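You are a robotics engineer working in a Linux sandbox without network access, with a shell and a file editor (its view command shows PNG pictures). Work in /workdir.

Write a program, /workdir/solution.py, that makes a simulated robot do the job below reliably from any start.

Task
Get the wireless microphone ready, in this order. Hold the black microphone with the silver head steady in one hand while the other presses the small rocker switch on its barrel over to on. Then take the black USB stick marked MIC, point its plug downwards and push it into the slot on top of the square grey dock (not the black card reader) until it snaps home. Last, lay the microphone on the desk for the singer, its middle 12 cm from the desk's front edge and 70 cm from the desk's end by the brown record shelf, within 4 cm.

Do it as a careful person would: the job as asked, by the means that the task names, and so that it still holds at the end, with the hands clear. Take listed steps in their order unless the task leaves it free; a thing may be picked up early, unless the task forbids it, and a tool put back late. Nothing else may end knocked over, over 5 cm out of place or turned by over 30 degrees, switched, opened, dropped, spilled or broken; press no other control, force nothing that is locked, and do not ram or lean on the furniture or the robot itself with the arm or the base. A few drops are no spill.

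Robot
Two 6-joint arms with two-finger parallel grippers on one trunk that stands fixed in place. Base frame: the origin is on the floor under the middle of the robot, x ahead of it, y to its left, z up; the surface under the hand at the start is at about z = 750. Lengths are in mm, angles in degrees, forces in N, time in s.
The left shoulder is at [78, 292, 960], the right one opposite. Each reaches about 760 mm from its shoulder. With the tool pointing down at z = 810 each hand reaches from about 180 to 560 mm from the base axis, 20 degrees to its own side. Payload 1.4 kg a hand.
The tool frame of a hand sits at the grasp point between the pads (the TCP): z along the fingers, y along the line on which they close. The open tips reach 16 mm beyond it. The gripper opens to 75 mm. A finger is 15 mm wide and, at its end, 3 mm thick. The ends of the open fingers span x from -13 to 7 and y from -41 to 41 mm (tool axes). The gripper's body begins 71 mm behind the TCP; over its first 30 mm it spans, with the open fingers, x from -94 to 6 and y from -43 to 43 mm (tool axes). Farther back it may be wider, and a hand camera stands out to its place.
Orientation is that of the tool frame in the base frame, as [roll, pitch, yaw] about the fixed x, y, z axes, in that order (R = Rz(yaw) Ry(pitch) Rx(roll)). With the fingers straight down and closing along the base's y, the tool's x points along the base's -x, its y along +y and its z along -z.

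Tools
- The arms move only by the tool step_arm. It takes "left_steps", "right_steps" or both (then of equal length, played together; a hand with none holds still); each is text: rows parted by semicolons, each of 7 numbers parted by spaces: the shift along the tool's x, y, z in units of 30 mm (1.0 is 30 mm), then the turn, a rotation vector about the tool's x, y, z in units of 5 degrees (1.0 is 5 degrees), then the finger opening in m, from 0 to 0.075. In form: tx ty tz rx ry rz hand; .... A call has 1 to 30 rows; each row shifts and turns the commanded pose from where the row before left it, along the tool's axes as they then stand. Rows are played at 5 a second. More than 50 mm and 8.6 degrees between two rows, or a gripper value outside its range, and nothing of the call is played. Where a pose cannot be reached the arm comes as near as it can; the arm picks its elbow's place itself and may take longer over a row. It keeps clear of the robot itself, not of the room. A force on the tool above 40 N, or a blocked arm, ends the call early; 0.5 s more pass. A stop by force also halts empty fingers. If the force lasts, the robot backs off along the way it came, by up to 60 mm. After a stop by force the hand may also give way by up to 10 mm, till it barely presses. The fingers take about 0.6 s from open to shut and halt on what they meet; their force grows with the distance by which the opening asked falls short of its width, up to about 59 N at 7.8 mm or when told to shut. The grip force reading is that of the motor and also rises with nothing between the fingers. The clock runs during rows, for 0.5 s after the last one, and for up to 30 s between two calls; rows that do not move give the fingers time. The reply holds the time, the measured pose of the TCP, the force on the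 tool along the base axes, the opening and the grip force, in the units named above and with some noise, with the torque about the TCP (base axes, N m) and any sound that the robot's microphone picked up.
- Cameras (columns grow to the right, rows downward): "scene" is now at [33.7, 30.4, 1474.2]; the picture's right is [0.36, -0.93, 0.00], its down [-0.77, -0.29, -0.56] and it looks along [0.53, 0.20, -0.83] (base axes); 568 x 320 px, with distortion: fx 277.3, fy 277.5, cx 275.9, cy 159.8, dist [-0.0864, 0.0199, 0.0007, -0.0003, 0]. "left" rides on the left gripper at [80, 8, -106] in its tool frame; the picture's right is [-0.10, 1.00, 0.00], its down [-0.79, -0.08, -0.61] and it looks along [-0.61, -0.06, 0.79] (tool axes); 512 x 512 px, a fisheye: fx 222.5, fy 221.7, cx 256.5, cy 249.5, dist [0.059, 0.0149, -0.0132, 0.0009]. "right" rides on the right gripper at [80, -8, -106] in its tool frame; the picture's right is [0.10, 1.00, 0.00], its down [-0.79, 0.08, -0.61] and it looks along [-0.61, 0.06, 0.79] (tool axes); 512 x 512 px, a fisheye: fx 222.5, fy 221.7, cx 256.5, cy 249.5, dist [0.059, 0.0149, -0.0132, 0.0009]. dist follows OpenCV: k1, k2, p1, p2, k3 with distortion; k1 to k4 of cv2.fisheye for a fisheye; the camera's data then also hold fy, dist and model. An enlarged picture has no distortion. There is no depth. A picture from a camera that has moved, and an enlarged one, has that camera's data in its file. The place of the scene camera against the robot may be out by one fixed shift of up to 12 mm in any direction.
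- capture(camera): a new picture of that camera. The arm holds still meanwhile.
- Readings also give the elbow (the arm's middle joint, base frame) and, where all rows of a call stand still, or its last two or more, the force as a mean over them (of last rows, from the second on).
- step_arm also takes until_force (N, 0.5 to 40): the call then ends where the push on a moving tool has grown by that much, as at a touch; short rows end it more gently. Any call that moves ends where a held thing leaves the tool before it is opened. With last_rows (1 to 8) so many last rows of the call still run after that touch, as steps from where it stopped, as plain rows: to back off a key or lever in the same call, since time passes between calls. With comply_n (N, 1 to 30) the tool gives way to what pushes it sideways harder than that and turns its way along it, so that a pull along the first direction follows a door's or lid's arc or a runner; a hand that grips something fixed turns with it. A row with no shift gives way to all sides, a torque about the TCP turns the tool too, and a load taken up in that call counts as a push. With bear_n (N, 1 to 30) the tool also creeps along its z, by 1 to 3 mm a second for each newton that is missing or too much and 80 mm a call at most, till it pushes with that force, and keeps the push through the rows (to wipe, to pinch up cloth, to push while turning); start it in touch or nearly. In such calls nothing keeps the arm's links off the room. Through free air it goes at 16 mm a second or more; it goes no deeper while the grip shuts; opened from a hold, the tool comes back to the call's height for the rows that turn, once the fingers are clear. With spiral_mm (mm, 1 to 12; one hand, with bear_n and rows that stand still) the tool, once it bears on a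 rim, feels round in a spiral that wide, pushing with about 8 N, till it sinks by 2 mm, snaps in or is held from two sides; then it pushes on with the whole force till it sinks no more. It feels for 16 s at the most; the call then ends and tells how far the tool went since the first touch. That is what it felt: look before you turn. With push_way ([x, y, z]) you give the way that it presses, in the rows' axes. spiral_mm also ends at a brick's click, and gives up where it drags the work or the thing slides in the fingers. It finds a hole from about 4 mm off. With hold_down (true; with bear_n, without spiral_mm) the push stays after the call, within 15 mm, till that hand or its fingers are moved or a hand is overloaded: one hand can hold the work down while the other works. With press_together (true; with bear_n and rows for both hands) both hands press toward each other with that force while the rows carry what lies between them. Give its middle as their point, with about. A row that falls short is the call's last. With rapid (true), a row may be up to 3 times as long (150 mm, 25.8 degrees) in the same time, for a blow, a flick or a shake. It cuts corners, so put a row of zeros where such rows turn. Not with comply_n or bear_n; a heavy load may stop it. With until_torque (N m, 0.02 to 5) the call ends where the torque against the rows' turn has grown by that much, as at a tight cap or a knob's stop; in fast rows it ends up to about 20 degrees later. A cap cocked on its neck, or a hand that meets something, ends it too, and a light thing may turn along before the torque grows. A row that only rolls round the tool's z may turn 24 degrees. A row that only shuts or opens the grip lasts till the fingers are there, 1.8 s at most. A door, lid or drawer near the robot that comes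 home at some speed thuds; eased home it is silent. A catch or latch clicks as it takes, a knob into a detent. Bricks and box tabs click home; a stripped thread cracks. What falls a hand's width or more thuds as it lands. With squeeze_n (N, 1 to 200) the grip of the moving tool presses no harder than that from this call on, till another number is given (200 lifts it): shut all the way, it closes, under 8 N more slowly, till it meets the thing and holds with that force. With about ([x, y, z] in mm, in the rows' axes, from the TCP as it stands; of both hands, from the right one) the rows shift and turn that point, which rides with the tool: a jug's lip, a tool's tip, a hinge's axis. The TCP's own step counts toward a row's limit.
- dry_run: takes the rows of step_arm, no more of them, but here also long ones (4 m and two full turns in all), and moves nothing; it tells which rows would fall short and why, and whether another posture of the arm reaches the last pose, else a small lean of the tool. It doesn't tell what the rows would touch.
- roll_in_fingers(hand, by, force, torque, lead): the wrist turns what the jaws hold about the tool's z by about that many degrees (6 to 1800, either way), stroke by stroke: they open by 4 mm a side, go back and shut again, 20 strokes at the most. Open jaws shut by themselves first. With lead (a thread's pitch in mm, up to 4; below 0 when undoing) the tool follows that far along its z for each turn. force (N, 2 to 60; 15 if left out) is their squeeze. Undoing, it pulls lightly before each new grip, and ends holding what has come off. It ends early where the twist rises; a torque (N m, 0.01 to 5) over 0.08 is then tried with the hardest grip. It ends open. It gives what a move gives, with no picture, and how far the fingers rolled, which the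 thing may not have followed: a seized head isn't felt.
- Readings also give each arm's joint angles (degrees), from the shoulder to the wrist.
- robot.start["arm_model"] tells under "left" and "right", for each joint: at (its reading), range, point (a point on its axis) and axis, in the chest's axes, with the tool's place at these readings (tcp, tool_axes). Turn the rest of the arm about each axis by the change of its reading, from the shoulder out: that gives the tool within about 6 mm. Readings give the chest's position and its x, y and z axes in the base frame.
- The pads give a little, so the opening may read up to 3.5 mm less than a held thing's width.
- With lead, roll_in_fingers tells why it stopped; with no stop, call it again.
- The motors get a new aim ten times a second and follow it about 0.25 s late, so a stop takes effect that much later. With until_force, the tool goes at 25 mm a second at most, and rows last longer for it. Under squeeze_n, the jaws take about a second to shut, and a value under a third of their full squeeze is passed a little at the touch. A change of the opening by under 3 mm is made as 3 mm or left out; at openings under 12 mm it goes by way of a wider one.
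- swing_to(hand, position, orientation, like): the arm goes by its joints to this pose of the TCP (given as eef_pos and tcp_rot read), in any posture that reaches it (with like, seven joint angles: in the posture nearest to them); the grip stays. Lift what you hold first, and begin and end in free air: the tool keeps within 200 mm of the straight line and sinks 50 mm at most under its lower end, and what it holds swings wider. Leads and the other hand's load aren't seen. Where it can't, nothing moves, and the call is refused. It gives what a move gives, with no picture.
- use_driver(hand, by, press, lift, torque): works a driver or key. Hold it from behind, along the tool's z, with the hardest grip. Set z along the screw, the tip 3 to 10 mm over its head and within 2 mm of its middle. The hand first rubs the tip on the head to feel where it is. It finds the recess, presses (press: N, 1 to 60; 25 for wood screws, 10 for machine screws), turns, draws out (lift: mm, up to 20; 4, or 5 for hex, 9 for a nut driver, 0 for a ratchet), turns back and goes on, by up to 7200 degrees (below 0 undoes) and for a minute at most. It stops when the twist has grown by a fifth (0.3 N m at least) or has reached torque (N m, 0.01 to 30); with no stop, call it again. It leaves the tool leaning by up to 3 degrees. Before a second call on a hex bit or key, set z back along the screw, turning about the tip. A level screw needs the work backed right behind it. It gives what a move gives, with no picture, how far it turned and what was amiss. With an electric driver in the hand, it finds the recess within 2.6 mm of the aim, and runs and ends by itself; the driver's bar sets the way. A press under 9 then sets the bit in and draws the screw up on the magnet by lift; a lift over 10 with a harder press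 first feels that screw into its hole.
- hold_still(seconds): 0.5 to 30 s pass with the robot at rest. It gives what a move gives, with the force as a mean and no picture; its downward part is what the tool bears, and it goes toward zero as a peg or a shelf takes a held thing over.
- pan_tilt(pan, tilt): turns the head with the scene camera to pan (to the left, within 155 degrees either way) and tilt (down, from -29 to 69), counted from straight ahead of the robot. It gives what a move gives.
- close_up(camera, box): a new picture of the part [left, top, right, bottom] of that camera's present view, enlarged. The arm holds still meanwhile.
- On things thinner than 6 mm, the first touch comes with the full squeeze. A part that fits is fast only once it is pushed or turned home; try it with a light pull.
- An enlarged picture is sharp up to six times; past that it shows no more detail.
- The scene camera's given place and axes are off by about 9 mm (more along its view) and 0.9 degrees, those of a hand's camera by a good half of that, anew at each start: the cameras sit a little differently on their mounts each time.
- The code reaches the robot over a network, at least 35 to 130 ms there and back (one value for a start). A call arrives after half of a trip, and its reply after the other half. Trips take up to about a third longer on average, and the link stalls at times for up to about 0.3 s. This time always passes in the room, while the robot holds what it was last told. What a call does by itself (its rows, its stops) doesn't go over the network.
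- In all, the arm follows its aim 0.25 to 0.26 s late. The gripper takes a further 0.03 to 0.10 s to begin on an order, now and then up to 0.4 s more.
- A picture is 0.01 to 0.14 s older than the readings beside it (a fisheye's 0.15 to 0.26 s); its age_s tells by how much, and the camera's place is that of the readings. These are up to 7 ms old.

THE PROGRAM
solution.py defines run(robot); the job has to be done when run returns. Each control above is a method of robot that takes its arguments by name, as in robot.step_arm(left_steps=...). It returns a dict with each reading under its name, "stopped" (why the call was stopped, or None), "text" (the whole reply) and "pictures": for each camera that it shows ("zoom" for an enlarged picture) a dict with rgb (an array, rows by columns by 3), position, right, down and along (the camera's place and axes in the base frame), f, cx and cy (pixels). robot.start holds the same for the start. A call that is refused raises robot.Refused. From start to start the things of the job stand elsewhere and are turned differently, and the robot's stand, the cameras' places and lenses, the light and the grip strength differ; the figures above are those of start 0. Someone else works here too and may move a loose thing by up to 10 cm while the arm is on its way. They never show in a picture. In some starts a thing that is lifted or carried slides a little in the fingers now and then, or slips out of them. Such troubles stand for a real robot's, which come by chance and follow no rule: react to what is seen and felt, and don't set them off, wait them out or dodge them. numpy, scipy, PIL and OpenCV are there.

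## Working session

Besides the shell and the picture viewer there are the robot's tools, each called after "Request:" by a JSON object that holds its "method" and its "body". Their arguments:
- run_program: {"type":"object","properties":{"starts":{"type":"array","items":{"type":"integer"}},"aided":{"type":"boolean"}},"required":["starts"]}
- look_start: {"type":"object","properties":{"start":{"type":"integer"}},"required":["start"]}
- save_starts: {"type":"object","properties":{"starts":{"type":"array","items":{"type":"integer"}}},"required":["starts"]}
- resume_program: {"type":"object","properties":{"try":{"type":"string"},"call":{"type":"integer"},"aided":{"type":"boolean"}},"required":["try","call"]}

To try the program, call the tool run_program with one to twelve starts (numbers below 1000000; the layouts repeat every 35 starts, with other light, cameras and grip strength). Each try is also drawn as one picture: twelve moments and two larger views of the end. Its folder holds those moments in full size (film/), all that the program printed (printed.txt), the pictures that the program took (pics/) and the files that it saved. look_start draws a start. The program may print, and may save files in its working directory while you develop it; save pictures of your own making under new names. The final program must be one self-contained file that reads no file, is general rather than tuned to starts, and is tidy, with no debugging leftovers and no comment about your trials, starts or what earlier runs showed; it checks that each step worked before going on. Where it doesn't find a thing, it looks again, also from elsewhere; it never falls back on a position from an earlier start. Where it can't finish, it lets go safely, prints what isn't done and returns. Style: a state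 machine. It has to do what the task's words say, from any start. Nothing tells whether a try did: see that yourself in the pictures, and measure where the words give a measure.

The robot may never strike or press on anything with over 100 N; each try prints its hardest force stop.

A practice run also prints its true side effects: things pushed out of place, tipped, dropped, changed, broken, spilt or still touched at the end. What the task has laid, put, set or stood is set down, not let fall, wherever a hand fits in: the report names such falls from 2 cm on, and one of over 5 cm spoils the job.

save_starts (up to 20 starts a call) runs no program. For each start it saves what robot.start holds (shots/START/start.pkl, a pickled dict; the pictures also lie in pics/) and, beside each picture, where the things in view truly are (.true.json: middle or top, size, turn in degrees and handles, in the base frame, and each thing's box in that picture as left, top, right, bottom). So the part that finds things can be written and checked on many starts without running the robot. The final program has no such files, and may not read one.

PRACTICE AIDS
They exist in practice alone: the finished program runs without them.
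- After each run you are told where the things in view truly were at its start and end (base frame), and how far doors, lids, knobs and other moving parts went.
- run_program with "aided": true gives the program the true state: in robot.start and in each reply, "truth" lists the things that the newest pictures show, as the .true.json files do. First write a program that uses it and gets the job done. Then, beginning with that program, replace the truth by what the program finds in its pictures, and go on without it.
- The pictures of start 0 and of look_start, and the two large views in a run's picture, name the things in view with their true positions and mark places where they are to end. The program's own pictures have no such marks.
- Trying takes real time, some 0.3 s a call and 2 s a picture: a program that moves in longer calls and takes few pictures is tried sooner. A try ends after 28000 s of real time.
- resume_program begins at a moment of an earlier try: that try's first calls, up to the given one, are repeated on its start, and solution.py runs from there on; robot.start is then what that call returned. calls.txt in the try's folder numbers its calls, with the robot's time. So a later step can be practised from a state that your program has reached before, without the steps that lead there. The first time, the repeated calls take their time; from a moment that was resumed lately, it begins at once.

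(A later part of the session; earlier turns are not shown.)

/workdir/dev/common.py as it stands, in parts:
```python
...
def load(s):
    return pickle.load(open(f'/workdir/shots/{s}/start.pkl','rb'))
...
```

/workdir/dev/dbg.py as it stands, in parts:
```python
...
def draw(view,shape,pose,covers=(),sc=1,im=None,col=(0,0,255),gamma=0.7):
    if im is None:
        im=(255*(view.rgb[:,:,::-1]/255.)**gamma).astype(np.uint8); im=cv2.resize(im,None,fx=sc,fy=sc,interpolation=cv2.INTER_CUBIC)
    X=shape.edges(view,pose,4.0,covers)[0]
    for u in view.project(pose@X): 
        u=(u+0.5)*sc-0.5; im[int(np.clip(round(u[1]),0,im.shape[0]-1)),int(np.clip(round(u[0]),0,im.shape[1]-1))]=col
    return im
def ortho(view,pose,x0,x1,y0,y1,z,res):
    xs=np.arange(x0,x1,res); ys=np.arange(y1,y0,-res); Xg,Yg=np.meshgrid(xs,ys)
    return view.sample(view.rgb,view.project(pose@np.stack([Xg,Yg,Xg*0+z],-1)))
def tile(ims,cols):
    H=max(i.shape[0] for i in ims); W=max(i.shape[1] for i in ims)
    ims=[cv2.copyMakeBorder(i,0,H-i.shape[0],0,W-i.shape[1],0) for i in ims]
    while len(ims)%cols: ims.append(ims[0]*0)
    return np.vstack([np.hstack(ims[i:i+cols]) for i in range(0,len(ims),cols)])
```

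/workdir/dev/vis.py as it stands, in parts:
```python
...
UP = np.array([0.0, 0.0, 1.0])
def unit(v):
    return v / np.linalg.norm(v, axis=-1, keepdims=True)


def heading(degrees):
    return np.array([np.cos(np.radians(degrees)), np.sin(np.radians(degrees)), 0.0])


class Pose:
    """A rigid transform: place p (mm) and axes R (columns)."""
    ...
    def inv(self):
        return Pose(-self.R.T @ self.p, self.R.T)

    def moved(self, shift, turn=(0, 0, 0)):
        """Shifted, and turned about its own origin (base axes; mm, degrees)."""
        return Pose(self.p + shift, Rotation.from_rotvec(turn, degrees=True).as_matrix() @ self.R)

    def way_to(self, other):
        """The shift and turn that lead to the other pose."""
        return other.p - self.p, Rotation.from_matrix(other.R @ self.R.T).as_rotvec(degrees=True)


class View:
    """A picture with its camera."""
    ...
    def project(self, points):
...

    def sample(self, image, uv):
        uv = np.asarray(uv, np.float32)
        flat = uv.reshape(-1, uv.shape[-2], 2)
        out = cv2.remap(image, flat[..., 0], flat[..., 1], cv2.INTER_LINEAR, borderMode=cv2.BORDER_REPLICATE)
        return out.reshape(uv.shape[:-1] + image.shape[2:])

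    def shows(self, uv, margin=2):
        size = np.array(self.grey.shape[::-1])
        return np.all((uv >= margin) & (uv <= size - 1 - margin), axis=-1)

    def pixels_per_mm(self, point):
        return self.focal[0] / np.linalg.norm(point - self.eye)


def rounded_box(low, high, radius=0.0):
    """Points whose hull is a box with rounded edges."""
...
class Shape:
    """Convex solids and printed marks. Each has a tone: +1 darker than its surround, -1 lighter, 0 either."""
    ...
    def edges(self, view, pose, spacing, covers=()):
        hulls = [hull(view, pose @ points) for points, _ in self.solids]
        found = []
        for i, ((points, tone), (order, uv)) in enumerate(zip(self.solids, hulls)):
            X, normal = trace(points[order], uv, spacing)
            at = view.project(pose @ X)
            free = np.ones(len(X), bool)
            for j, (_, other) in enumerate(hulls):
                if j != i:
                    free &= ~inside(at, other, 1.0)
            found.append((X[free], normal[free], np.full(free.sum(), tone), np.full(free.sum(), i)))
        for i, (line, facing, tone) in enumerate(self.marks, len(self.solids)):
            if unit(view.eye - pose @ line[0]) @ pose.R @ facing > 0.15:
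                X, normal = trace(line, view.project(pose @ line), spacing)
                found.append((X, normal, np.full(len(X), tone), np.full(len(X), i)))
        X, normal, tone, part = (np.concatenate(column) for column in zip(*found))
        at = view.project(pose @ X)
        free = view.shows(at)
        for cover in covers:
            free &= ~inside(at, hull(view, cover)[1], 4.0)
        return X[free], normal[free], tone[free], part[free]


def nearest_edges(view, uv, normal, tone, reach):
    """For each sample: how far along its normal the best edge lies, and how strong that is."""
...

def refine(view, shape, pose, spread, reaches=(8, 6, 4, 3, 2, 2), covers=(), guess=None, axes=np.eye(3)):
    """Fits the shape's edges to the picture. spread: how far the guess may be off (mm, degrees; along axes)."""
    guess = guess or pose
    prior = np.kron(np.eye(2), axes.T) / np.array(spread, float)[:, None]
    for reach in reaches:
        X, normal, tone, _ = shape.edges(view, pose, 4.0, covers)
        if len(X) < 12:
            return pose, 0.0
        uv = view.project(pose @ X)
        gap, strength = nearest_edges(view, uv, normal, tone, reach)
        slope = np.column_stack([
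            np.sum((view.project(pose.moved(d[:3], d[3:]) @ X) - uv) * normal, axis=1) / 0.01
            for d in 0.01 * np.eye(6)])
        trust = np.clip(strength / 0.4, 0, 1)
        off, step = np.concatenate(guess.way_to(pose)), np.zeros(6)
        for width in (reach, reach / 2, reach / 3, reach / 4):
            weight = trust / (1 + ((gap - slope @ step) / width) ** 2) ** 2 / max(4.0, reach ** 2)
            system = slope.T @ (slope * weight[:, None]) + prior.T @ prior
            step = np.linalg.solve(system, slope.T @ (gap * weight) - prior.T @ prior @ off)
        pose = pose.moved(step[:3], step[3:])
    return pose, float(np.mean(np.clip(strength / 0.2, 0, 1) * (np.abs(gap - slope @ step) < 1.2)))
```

View /workdir/dev/v.png

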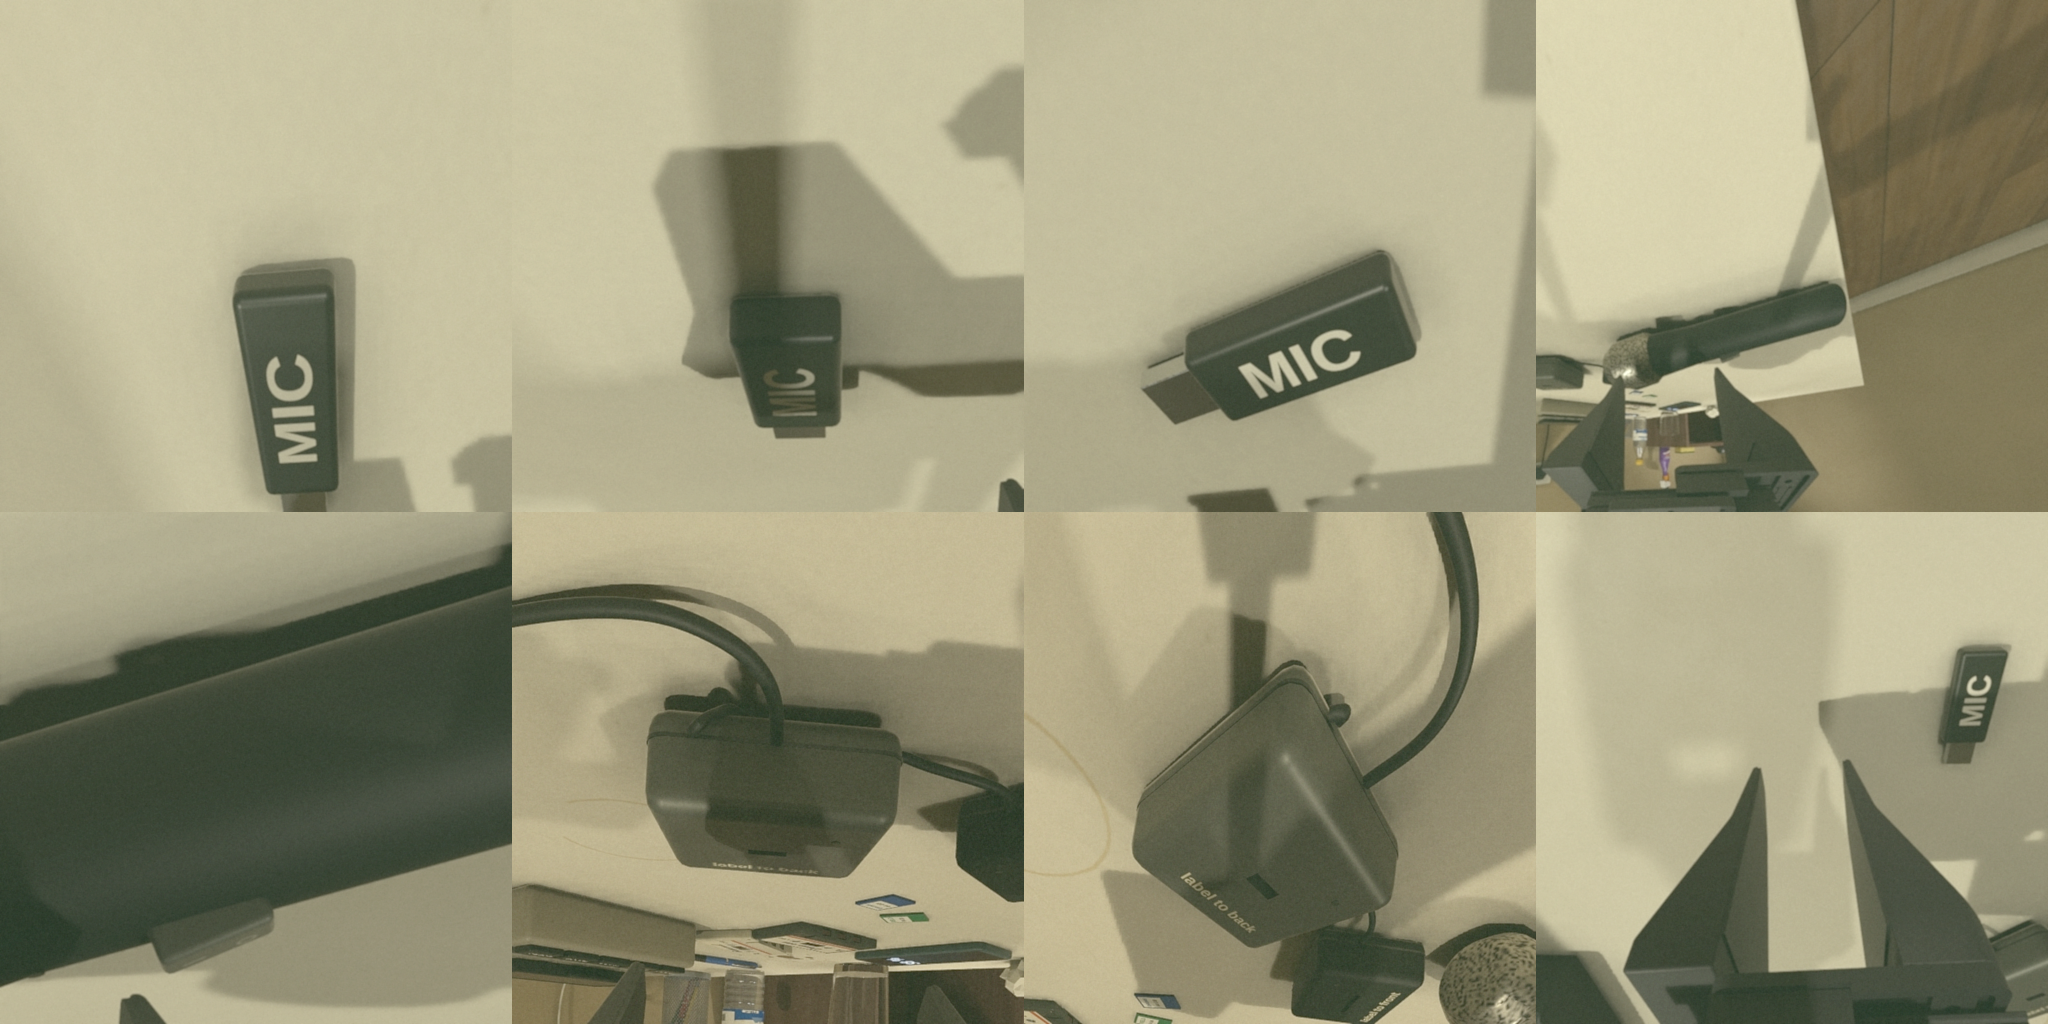

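```bash
cd /workdir/dev; python3 - <<'E'
import re
s=open('vis.py').read()
s=s.replace('''        free = view.shows(at)
        for cover in covers:''','''        free = np.ones(len(X), bool)
        for cover in covers:''')
s=s.replace('''        if len(X) < 12:
            return pose, 0.0
        uv = view.project(pose @ X)
''','''        uv = view.project(pose @ X)
        X, uv, normal, tone = (column[view.shows(uv)] for column in (X, uv, normal, tone))
        if len(X) < 12:
            return pose, 0.0
''')
s=s.replace('''    def sample(self, image, uv):''','''    def ray(self, uv):
        """The line of sight through a pixel of an enlarged picture."""
        return unit(np.append((uv - self.centre) / self.focal, 1.0) @ self.axes)

    def sample(self, image, uv):''')
s+='''

def search(view, shape, guesses, radius, keep=4, grain=1.2, on_desk=False):
    """Slides each guess over the picture by up to radius (mm); gives the poses whose edges agree best."""
    density = view.pixels_per_mm(np.mean([guess.p for guess in guesses], axis=0))
    scale = min(1.0, 1 / (grain * density))
    small = cv2.GaussianBlur(cv2.resize(view.level, None, fx=scale, fy=scale, interpolation=cv2.INTER_AREA), (0, 0), 1)
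    down, right = np.gradient(small)
    r = int(radius * density * scale) + 1
    right, down = (np.pad(g / (np.hypot(right, down) + 0.25), 2 * r) for g in (right, down))
    found = []
    for guess in guesses:
        X, normal, tone, _ = shape.edges(view, guess, 2.5 / scale)
        corners = np.rint((view.project(guess @ X) + 0.5) * scale - 0.5).astype(int) + r
        total = np.zeros((2 * r + 1, 2 * r + 1), np.float32)
        for (u, v), (nu, nv), sign in zip(corners, normal.astype(np.float32), tone):
            if 0 <= u < right.shape[1] - 2 * r and 0 <= v < right.shape[0] - 2 * r:
                window = np.s_[v:v + 2 * r + 1, u:u + 2 * r + 1]
                agree = nu * right[window] + nv * down[window]
                total += np.abs(agree) if sign == 0 else agree if sign > 0 else -agree
        v, u = np.unravel_index(total.argmax(), total.shape)
        sight = view.ray(view.project(guess.p) + (np.array([u, v]) - r) / scale)
        gap = guess.p - view.eye
        place = view.eye + sight * (gap[2] / sight[2] if on_desk else np.linalg.norm(gap))
        found.append((total.max() / max(len(X), 1), Pose(place, guess.R)))
    return [pose for _, pose in sorted(found, key=lambda item: -item[0])[:keep]]


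def flat(place, yaw):
    return Pose(place, Rotation.from_euler("z", yaw, degrees=True).as_matrix())
'''
open('vis.py','w').write(s)
E
python3 - <<'E'
from vis import *; from dbg import *
np.set_printoptions(precision=2,suppress=True)
T,log=pickle.load(open('../runs/008_start0/log.pkl','rb'))
ST=Shape([(rounded_box([-27,-9.5,-4.5],[15,9.5,4.5],1.5),1),(rounded_box([14,-6,-2.25],[27,6,2.25]),1)])
views=[View(l[2]) for l in log if l[0]=='stick']+[View(pic('../runs/006_start0/pics/008_zoom.png'))]
ims=[];os=[]
for v in views:
    g=flat([445,21,754.5],-45)
    c=search(v,ST,[g.moved([0,0,dz],[0,0,a]) for a in (-5,0,5) for dz in (-8,0,8)],30)
    p,sc=max((refine(v,ST,q,[20,20,20,4,4,4]) for q in c),key=lambda r:r[1]); print(g.way_to(p),sc)
    ims.append(draw(v,ST,p)); os.append(ortho(v,p,-30,30,-12,12,4.5,60/512)[:,:,::-1])
cv2.imwrite('v.png',np.vstack([tile([i[200:] for i in ims],4),tile([o[:,:512] for o in os],4)]))
E
```

```text
(array([13.74, -9.71,  3.98]), array([ 0.34, -1.39, -1.32])) 0.8506928823496166
(array([ 12.75, -10.34,  11.54]), array([ 0.23, -5.3 , -0.26])) 0.8606211068266529
(array([ 3.17, -2.67, 10.1 ]), array([-0.25, -1.58, -2.26])) 0.8435853556857082
(array([23.82,  1.58,  5.77]), array([-3.34, -2.81, -1.47])) 0.9166666666666666
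```

View /workdir/dev/v.png

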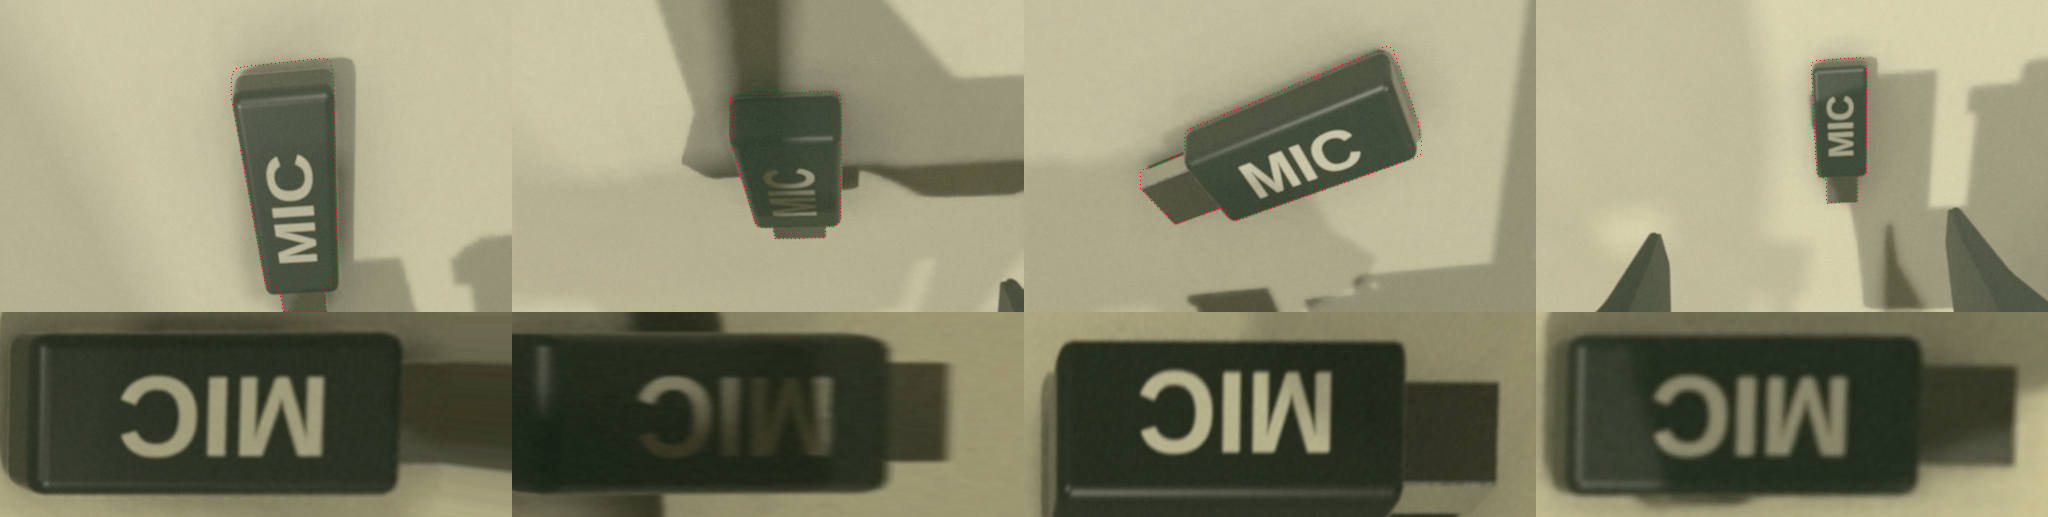

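View /workdir/dev/v.png

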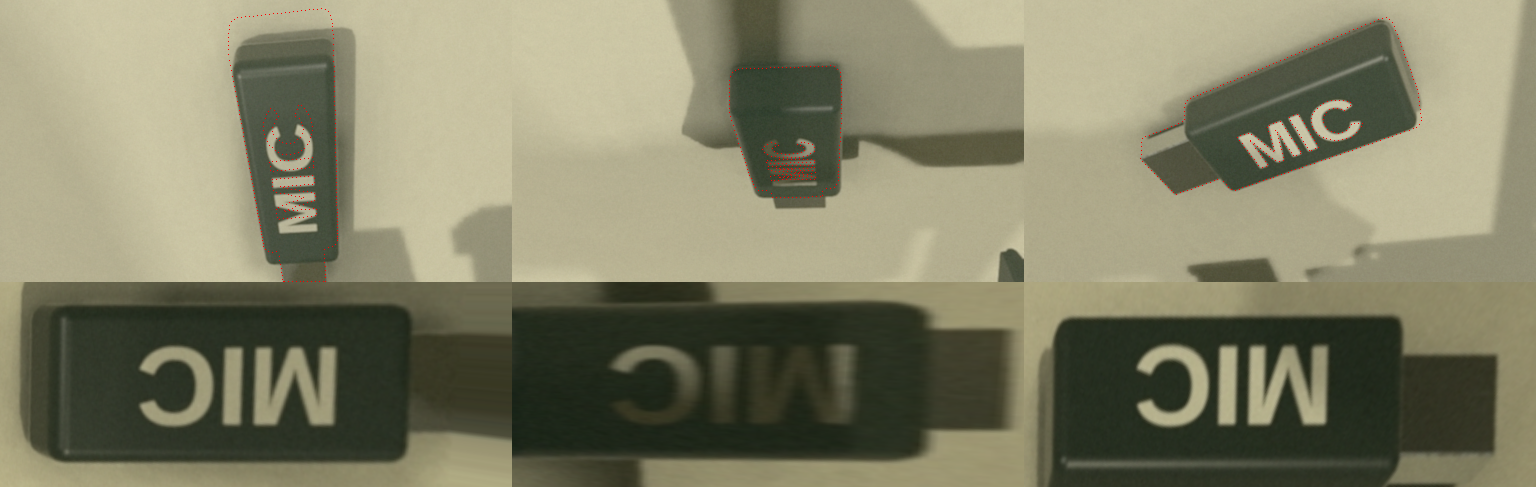

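```bash
cd /workdir/dev; python3 - <<'E'
s=open('vis.py').read()
s=s.replace('''reaches=(8, 6, 4, 3, 2, 2), covers=(), guess=None, axes=np.eye(3)):''','''reaches=(2, 1.4, 1, 0.7, 0.5), covers=(), guess=None, axes=np.eye(3)):''')
s=s.replace('''    for reach in reaches:
        X, normal''','''    for reach in np.maximum(2, np.array(reaches) * view.pixels_per_mm(pose.p)):
        X, normal''')
s+='''

def locate(view, shape, guess, spread, radius, covers=(), axes=np.eye(3), tries=50):
    """The pose near the guess that fits the picture best, and the share of its edges that were found."""
    dice = np.random.default_rng(0)
    best, score = guess, -1.0
    for share, count in ((1.0, tries), (0.4, tries // 2)):
        draws = np.vstack([np.zeros(6), dice.uniform(-1.5, 1.5, (count, 6))]) * spread * share
        guesses = [best.moved(axes @ d[:3], axes @ d[3:]) for d in draws]
        for start in search(view, shape, guesses, radius, keep=3, grain=0.8):
            pose, fit = refine(view, shape, start, spread, covers=covers, guess=guess, axes=axes)
            if fit > score:
                best, score = pose, fit
        radius = 5
    return best, score
'''
open('vis.py','w').write(s)
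s=open('calib.py').read()
s=s.replace("reaches=(reach[it],)*2","reaches=(reach[it]/v.pixels_per_mm(poses[i].p),)*2")
open('calib.py','w').write(s)
E
cat > shapes.py <<'E'
from vis import *
M=[(0,0),(1.75,0),(1.75,7.9),(3.8,0),(5.3,0),(7.35,7.9),(7.35,0),(9.1,0),(9.1,9.5),(6.4,9.5),(4.55,2.6),(2.7,9.5),(0,9.5)]
I=[(10.8,0),(12.7,0),(12.7,9.5),(10.8,9.5)]
def C(cx,ro,ri,rvo,rvi):
    a=np.radians(np.linspace(32,328,17)); 
    return [(cx+ro*np.cos(t),4.75+rvo*np.sin(t)) for t in a]+[(cx+ri*np.cos(t),4.75+rvi*np.sin(t)) for t in a[::-1]]
def make_stick(p):
    x0,xb,w,t,r,pl,pw,pt,tx,ty,sx,sy,cx,ro,ri,rvo,rvi,tz=p
    marks=[(np.array([(tx-u*sx/10,ty-(v-4.75)*sy/10,tz) for u,v in L]),UP,-1) for L in (M,I,C(cx,ro,ri,rvo,rvi))]
    return Shape([(rounded_box([x0,-w,-t],[xb,w,t],r),1),(rounded_box([xb-1,-pw,-pt],[pl,pw,pt]),1)],marks)
SP=[-27,15,9.5,4.5,1.5,27,6,2.25,5.5,0,10.05,9.7,18.43,4.73,2.56,5.0,3.16,4.6]
ST=make_stick(SP)
def make_dock(p):
    w,zb,r,sx,sy,sw,sh=p
    return Shape([(rounded_box([-w,-w,zb],[w,w,0],r),1)],[(np.array([(sx+a*sw,sy+b*sh,0) for a,b in ((-1,-1),(1,-1),(1,1),(-1,1))]),UP,1)])
DP=[35,-27,6,0,0,6.5,2.7]
E
python3 - <<'E'
from vis import *; from dbg import *; from calib import *; from shapes import *; import time
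np.set_printoptions(precision=2,suppress=True,linewidth=200)
T,log=pickle.load(open('../runs/008_start0/log.pkl','rb'))
views=[View(l[2]) for l in log if l[0]=='stick']+[View(pic('../runs/006_start0/pics/008_zoom.png'))]
for v in views:
    g=flat([445,21,754.5],-45); t=time.time(); p,sc=locate(v,ST,g,np.array([12,12,12,3,3,3.]),30); print(*g.way_to(p),sc,time.time()-t)
DK=make_dock(DP)
views=[View(l[2]) for l in log if l[0]=='dock']; gs=[flat([638,-63,780],92)]*3
T7,log7=pickle.load(open('../runs/007_start0/log.pkl','rb')); views+=[View(l[2]) for l in log7 if l[:2]==('dock','rightz')]
tl=[4]*3
for s in range(1,13):
    T,lg=pickle.load(open(f'../runs/005_start{s}/log.pkl','rb')); views.append(View(lg[2]['pictures']['zoom'])); t=T['usb dock']; gs.append(flat(np.array(t['centre'])+[0,0,14],t['yaw'])); tl.append(t['tilt'])
poses=[];sp=[]
for i,(v,g) in enumerate(zip(views,gs)):
    sp.append(np.array([12,12,12,4,4,3.] if i<3 else [8,8,8,1+tl[i],1+tl[i],1.]))
    p,sc=locate(v,DK,g,sp[-1],35); poses.append(p)
par,poses=calibrate(make_dock,DP,[0.1,3,3,1,1,1,1],views,poses,sp)
DK=make_dock(par)
for g,p,t in zip(gs,poses,tl): print(*g.way_to(p),t)
ims=[draw(v,DK,p)[100:,:][:400] for v,p in zip(views[:3],poses)]; os=[ortho(v,p,-40,40,-40,20,0,80/512)[:,:512,::-1].astype(float) for v,p in zip(views,poses)]
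os=[os[1],os[2],np.mean(os[3:],0)]
cv2.imwrite('v.png',np.vstack([tile(ims,3),tile([np.clip(o*1.5,0,255).astype(np.uint8) for o in os],3)]))
pickle.dump((views,poses),open('dockfit.pkl','wb'))
E
```

```text
[ 14.76 -10.62   4.89] [ 0.05 -5.   -1.08] 0.9625196347828784 0.6022028923034668
[ 12.58 -10.24  12.11] [ 0.84 -4.46 -0.23] 0.8620969687124622 0.43126440048217773
[ 2.96 -2.97 10.47] [ 0.15 -0.52 -1.36] 0.829508784246304 0.4935457706451416
[24.39  1.07  5.37] [-1.39 -2.44 -1.13] 0.9030240292244769 0.47365736961364746
0 [ 34.94 -27.46   5.75  -0.03  -0.06   6.37   2.6 ] 0.201
1 [ 34.94 -27.49   5.68  -0.02  -0.07   6.38   2.58] 0.169
2 [ 34.94 -27.48   5.69  -0.03  -0.07   6.37   2.58] 0.153
3 [ 34.93 -27.47   5.7   -0.03  -0.07   6.36   2.58] 0.145
[ 3.33  0.65 -1.78] [-0.63  5.34  1.62] 4
[1.2  0.17 1.96] [0.32 3.71 2.14] 4
[1.51 1.61 0.37] [-0.15  5.4   2.06] 4
[-2.76  1.17 -3.19] [-0.03  0.41  0.8 ] 0
[ 5.06 -6.62 16.48] [0.12 2.65 0.14] 3
[2.97 8.64 6.18] [ 0.17 -0.45  0.08] 0
[ 7.26 -1.41  9.96] [ 1.25 -5.16  0.25] 5
[-0.93 -9.01  1.93] [ 0.24 -8.82 -0.31] 4
[18.26  4.07 -0.89] [-0.19  0.05  0.75] 0
[ 6.83 10.06 14.25] [ 1.01 -0.36 -0.2 ] 0
[ 6.12 -4.87  7.52] [ -1.92 -14.53   0.16] 6
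[-8.29  1.29 -1.2 ] [-0.84 -3.25  0.56] 4
[ -8.81 -12.98   1.96] [-0.13  0.51 -0.23] 0
[18.42 -2.83  5.05] [ -2.15 -29.01  -0.03] 21
[-7.82  3.84  2.69] [0.32 0.84 0.12] 0
```

View /workdir/dev/v.png

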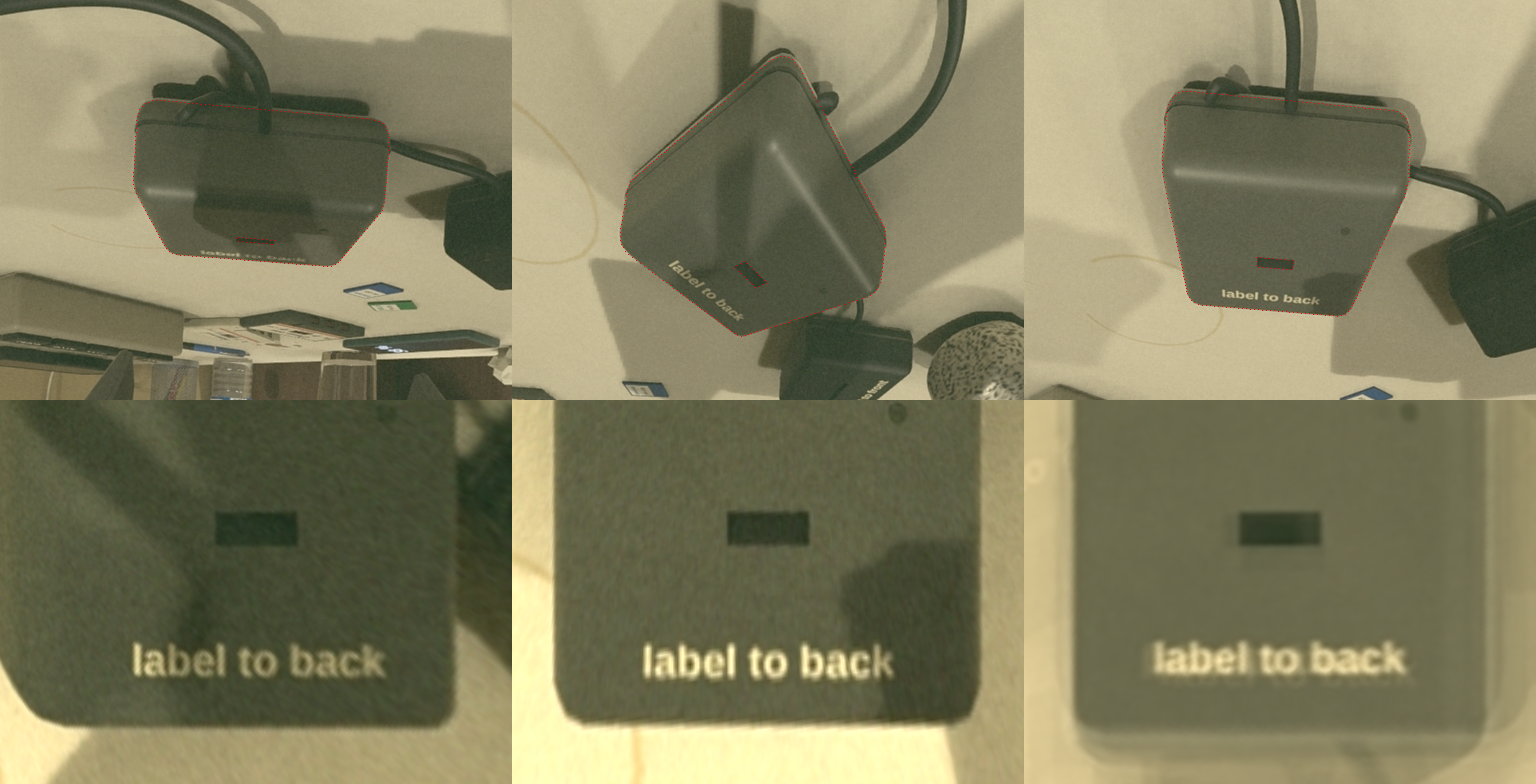

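```bash
cd /workdir/dev; python3 - <<'E'
from vis import *; from dbg import *; from calib import *; from shapes import *; import time
np.set_printoptions(precision=2,suppress=True,linewidth=200)
views,poses=pickle.load(open('dockfit.pkl','rb'))
o=ortho(views[2],poses[2],-22,22,-25,-16,0,0.05).astype(np.float32).mean(2)
bg=cv2.blur(cv2.erode(cv2.GaussianBlur(o,(0,0),2),np.ones((41,41))),(41,41)); fg=cv2.blur(cv2.dilate(cv2.GaussianBlur(o,(0,0),2),np.ones((181,61))),(61,61))
m=((cv2.GaussianBlur(o,(0,0),2)-bg)/(fg-bg)>0.5).astype(np.uint8); m[:,:40]=0; m[:,-40:]=0
cs,h=cv2.findContours(m,cv2.RETR_EXTERNAL,cv2.CHAIN_APPROX_NONE)
out=[]; im=cv2.cvtColor(np.clip(o*1.5,0,255).astype(np.uint8),cv2.COLOR_GRAY2BGR)
for c in sorted(cs,key=lambda c:c[:,0,0].min()):
    if cv2.contourArea(c)<300: continue
    a=cv2.approxPolyDP(c,4.0,True); cv2.polylines(im,[a],True,(0,0,255)); a=a[:,0]
    out.append(' '.join(f'{int(round((x*0.05-22)*10))},{int(round((-16-y*0.05+23)*10))}' for x,y in a))
print('\n'.join(out))
ims=[im]
for s in (2,5,7):
    T,lg=pickle.load(open(f'../runs/005_start{s}/log.pkl','rb')); v=View(lg[1]['pictures']['zoom']); c=np.array(T['wireless microphone']['centre'],float)
    ax=heading(-70)*np.cos(0.07)+UP*np.sin(0.07); z=unit(v.eye-c); z=unit(z-ax*(z@ax)); P=Pose(c,np.column_stack([ax,np.cross(z,ax),z]))
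    o=ortho(v,P,-125,125,-40,40,0,0.25)[:,:,::-1].copy()
    for x in range(0,1000,40): 
        for y in range(0,320,40): o[y,x]=(0,0,255); o[y,min(x+1,999)]=(0,0,255)
    ims.append(o)
cv2.imwrite('v.png',np.vstack([cv2.copyMakeBorder(i,0,0,0,1000-i.shape[1],0) for i in ims[:3]]))
E
```

```text
-189,48 -194,42 -194,6 -192,0 -188,-1 -184,6 -184,42
-170,36 -174,31 -172,27 -161,28 -159,25 -162,19 -170,21 -175,15 -176,1 -170,-1 -166,1 -166,14 -161,18 -158,13 -159,6 -151,-1 -148,-1 -150,31 -157,36
-136,47 -140,41 -138,2 -135,-1 -117,-2 -110,2 -108,9 -108,29 -115,36 -126,34 -131,45
-93,34 -100,22 -99,6 -90,-2 -77,-1 -73,2 -75,7 -85,6 -88,9 -86,31 -88,35
-80,34 -84,30 -79,16 -74,14 -70,24 -73,31
-59,48 -64,40 -63,4 -56,-1 -53,6 -53,42
-20,42 -25,39 -29,30 -25,4 -18,-2 -14,2 -17,24 -12,34
3,34 -5,24 -5,8 5,-2 19,-1 28,10 28,26 21,34
55,47 52,42 54,2 56,-1 77,-2 85,9 85,26 78,36 65,33 61,45
96,18 91,5 97,-2 104,-2 106,-1 102,7 104,15
99,33 96,29 97,24 103,27 105,34 110,24 108,14 111,2 118,-2 121,-1 123,4 118,32 111,36
149,36 135,34 128,25 130,6 142,-4 154,-1 158,6 155,11 144,6 138,12 138,21 142,30 152,23 156,26 156,31
169,46 166,39 166,1 169,-2 172,-1 177,14 186,2 191,0 194,6 186,19 190,31 185,32 177,24 172,44
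```

View /workdir/dev/v.png

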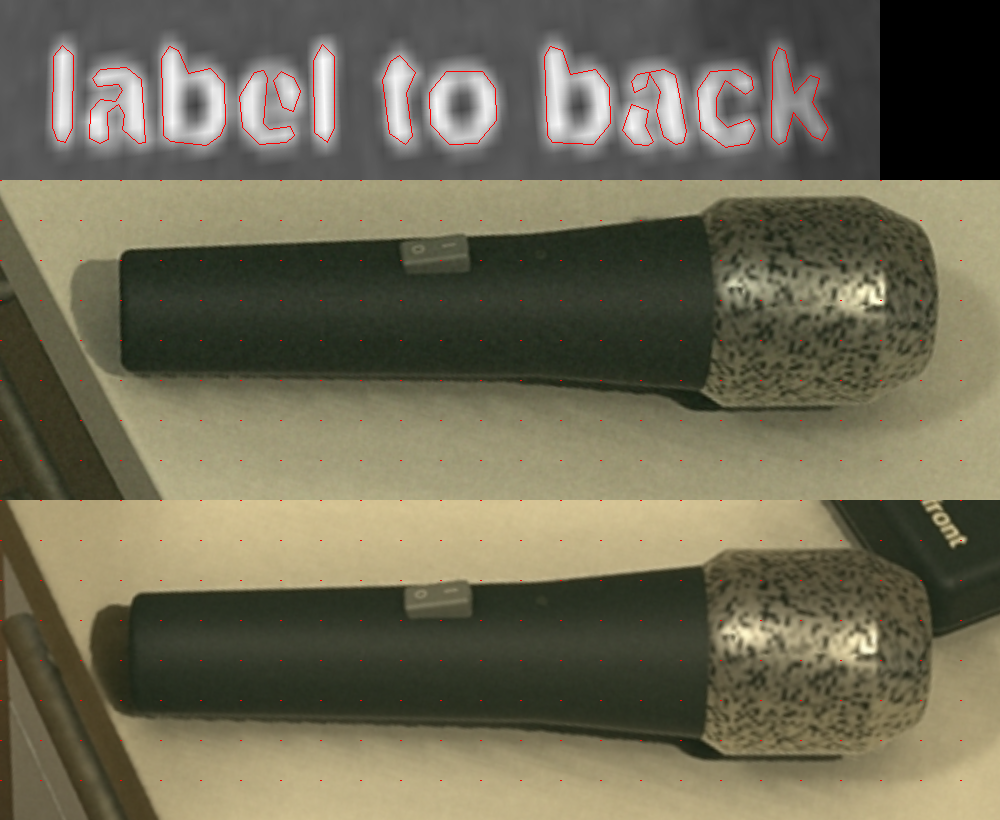

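```bash
cd /workdir/dev; python3 - <<'E'
from vis import *; from dbg import *; from calib import *; from shapes import *; import time
from scipy.spatial.transform import Rotation as Rot
np.set_printoptions(precision=2,suppress=True,linewidth=200)
def toolview(p,side):
    q=dict(p); s=1 if side=='left' else -1
    A=np.array([[-0.10*s,1,0],[-0.79,-0.08*s,-0.61],[-0.61,-0.06*s,0.79]]); return q,A
T,log=pickle.load(open('../runs/008_start0/log.pkl','rb'))
l=log[-1]; r=l[3]; P=Pose(r['left_eef_pos'],Rot.from_euler('xyz',r['left_tcp_rot'],degrees=True).as_matrix()); v=View(l[2])
eye=P.inv()@v.eye; A=v.axes@P.R; print(eye,A)
def tv(p): return View(dict(p,position=eye,right=A[0],down=A[1],along=A[2]))
data=[(tv(pic('../runs/006_start0/pics/012_zoom.png')),0),(tv(pic('../runs/006_start0/pics/014_zoom.png')),35),(tv(pic('../runs/006_start0/pics/009_zoom.png')),75),(tv(log[-1][2]),30.2)]
# rectify onto the plane x=6 : rows z, columns y
ims=[]
for v,o in data:
    Y,Z=np.meshgrid(np.arange(-55,55,0.125),np.arange(15,-25,-0.125))
    im=v.sample(v.rgb,v.project(np.stack([Y*0+6,Y,Z],-1)))[:,:,::-1]; im=(255*(im/255.)**0.6).astype(np.uint8)
    for y in range(0,880,40):
        for z in range(0,320,40): im[z,y]=(0,0,255); im[z,min(y+1,879)]=(0,0,255)
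    cv2.circle(im,(440,120),3,(255,0,0)); ims.append(im)
cv2.imwrite('v.png',tile(ims,2))
E
```

```text
[  79.2     7.46 -106.18] [[-0.1   1.   -0.  ]
 [-0.79 -0.08 -0.61]
 [-0.61 -0.06  0.79]]
```

View /workdir/dev/v.png

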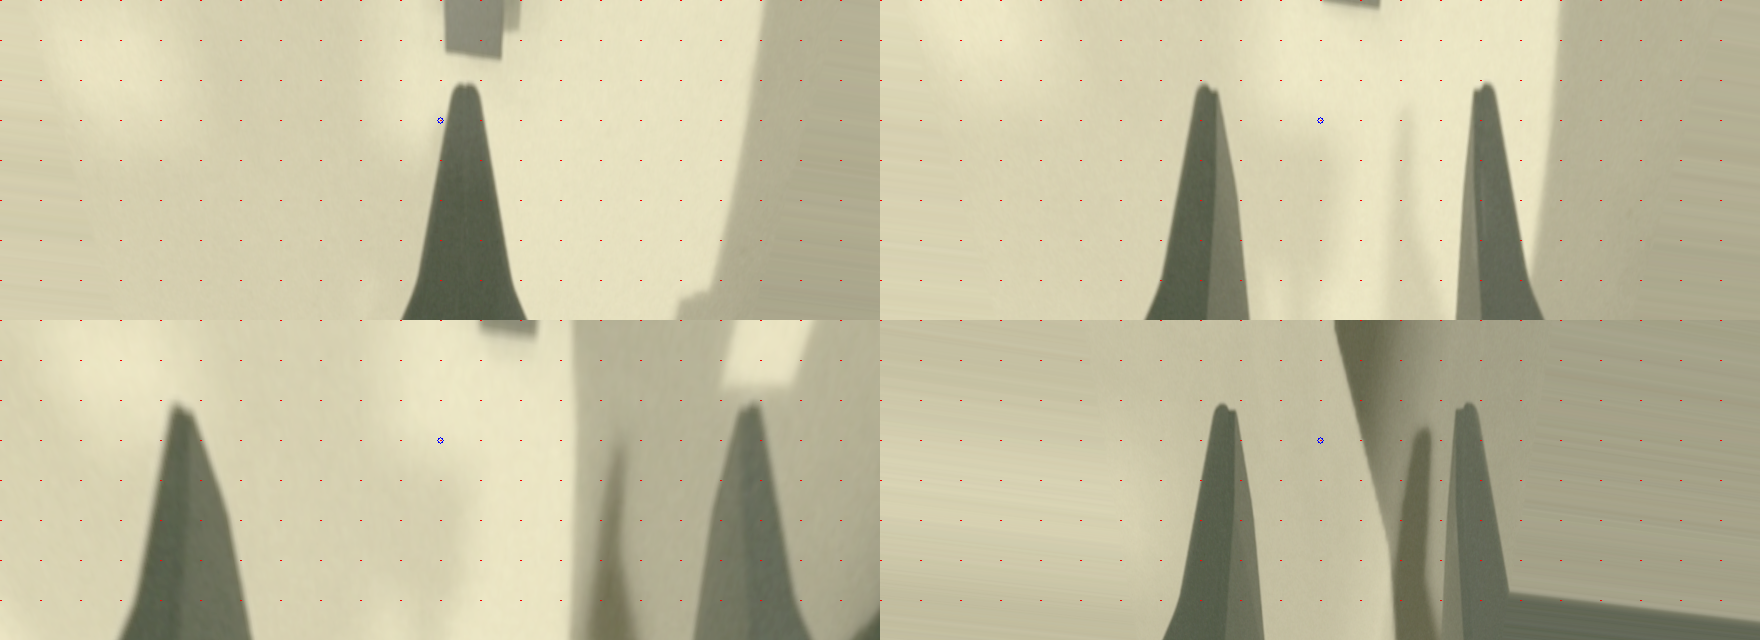

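```bash
cd /workdir/dev; python3 - <<'E'
from vis import *; from dbg import *; from calib import *; from shapes import *; import time
from scipy.spatial.transform import Rotation as Rot
from scipy.optimize import least_squares
np.set_printoptions(precision=2,suppress=True,linewidth=200)
T,log=pickle.load(open('../runs/008_start0/log.pkl','rb'))
l=log[-1]; r=l[3]; P=Pose(r['left_eef_pos'],Rot.from_euler('xyz',r['left_tcp_rot'],degrees=True).as_matrix()); v=View(l[2])
eye=P.inv()@v.eye; A=v.axes@P.R
def tv(p): return View(dict(p,position=eye,right=A[0],down=A[1],along=A[2]))
data=[(tv(pic('../runs/006_start0/pics/014_zoom.png')),35),(tv(pic('../runs/006_start0/pics/009_zoom.png')),75),(tv(log[-1][2]),30.2),(tv(log[-2][2]),30.2)]
def mk(p,o):
    t0,t1,x1,x2,z2,x3,g3=p
    pts=np.array([(1,t1,-9),(1,t0,16),(1,0,16),(x2,0,z2),(x3,g3,-22)])
    return Shape([],[(np.column_stack([pts[:,0],s*(pts[:,1]+o/2),pts[:,2]]),np.array([1,0,-1.])/1.414,1) for s in (1,-1)])
p=np.array([3,8,0,-12,8,-30,0,-3,3,1.])
for it in range(6):
    E=[]
    for v,o in data:
        sh=mk(p[:7],o); pose=Pose(p[7:]); X,n,tone,part=sh.edges(v,pose,3.0); uv=v.project(pose@X); ok=v.shows(uv)&(X[:,2]>-7)&((X[:,0]>0.9)|(np.abs(X[:,1])<o/2+0.8))
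        gap,st=nearest_edges(v,uv,n,tone,[14,8,5,4,3,3][it]); ok&=st>0.2; E.append(((uv+gap[:,None]*n)[ok],part[ok]))
    def res(p):
        out=[]
        for (v,o),(e,part) in zip(data,E):
            ol=outline(v,mk(p[:7],o),Pose(p[7:])); out+=[sdist(e[part==k],ol[k]) for k in (0,1)]
        return np.concatenate(out+[[p[2]*1,p[6]*5]])
    s=least_squares(res,p,loss='cauchy',f_scale=0.7); p=s.x; print(p,np.median(np.abs(s.fun)))
cv2.imwrite('v.png',tile([draw(v,mk(p[:7],o),Pose(p[7:]))[80:400] for v,o in data[:3]],3))
E
```

```text
[  2.68   7.19  -0.   -10.22  16.77 -43.06  -0.03  -1.54   2.77  -1.67] 0.3329942832250363
[  2.67   7.19  -0.   -10.87  16.84 -40.4    0.06  -1.49   2.77  -1.75] 0.3172676144429135
[  2.66   7.19  -0.   -10.81  16.86 -40.47   0.03  -1.47   2.77  -1.77] 0.3269151092078581
[  2.66   7.18  -0.   -10.83  16.87 -40.47   0.04  -1.47   2.77  -1.77] 0.33592447630629657
[  2.66   7.19   0.   -10.81  16.79 -40.44   0.04  -1.49   2.77  -1.71] 0.32597396350704666
[  2.66   7.18   0.   -10.82  16.81 -40.42   0.03  -1.48   2.77  -1.73] 0.32582515438142456
```

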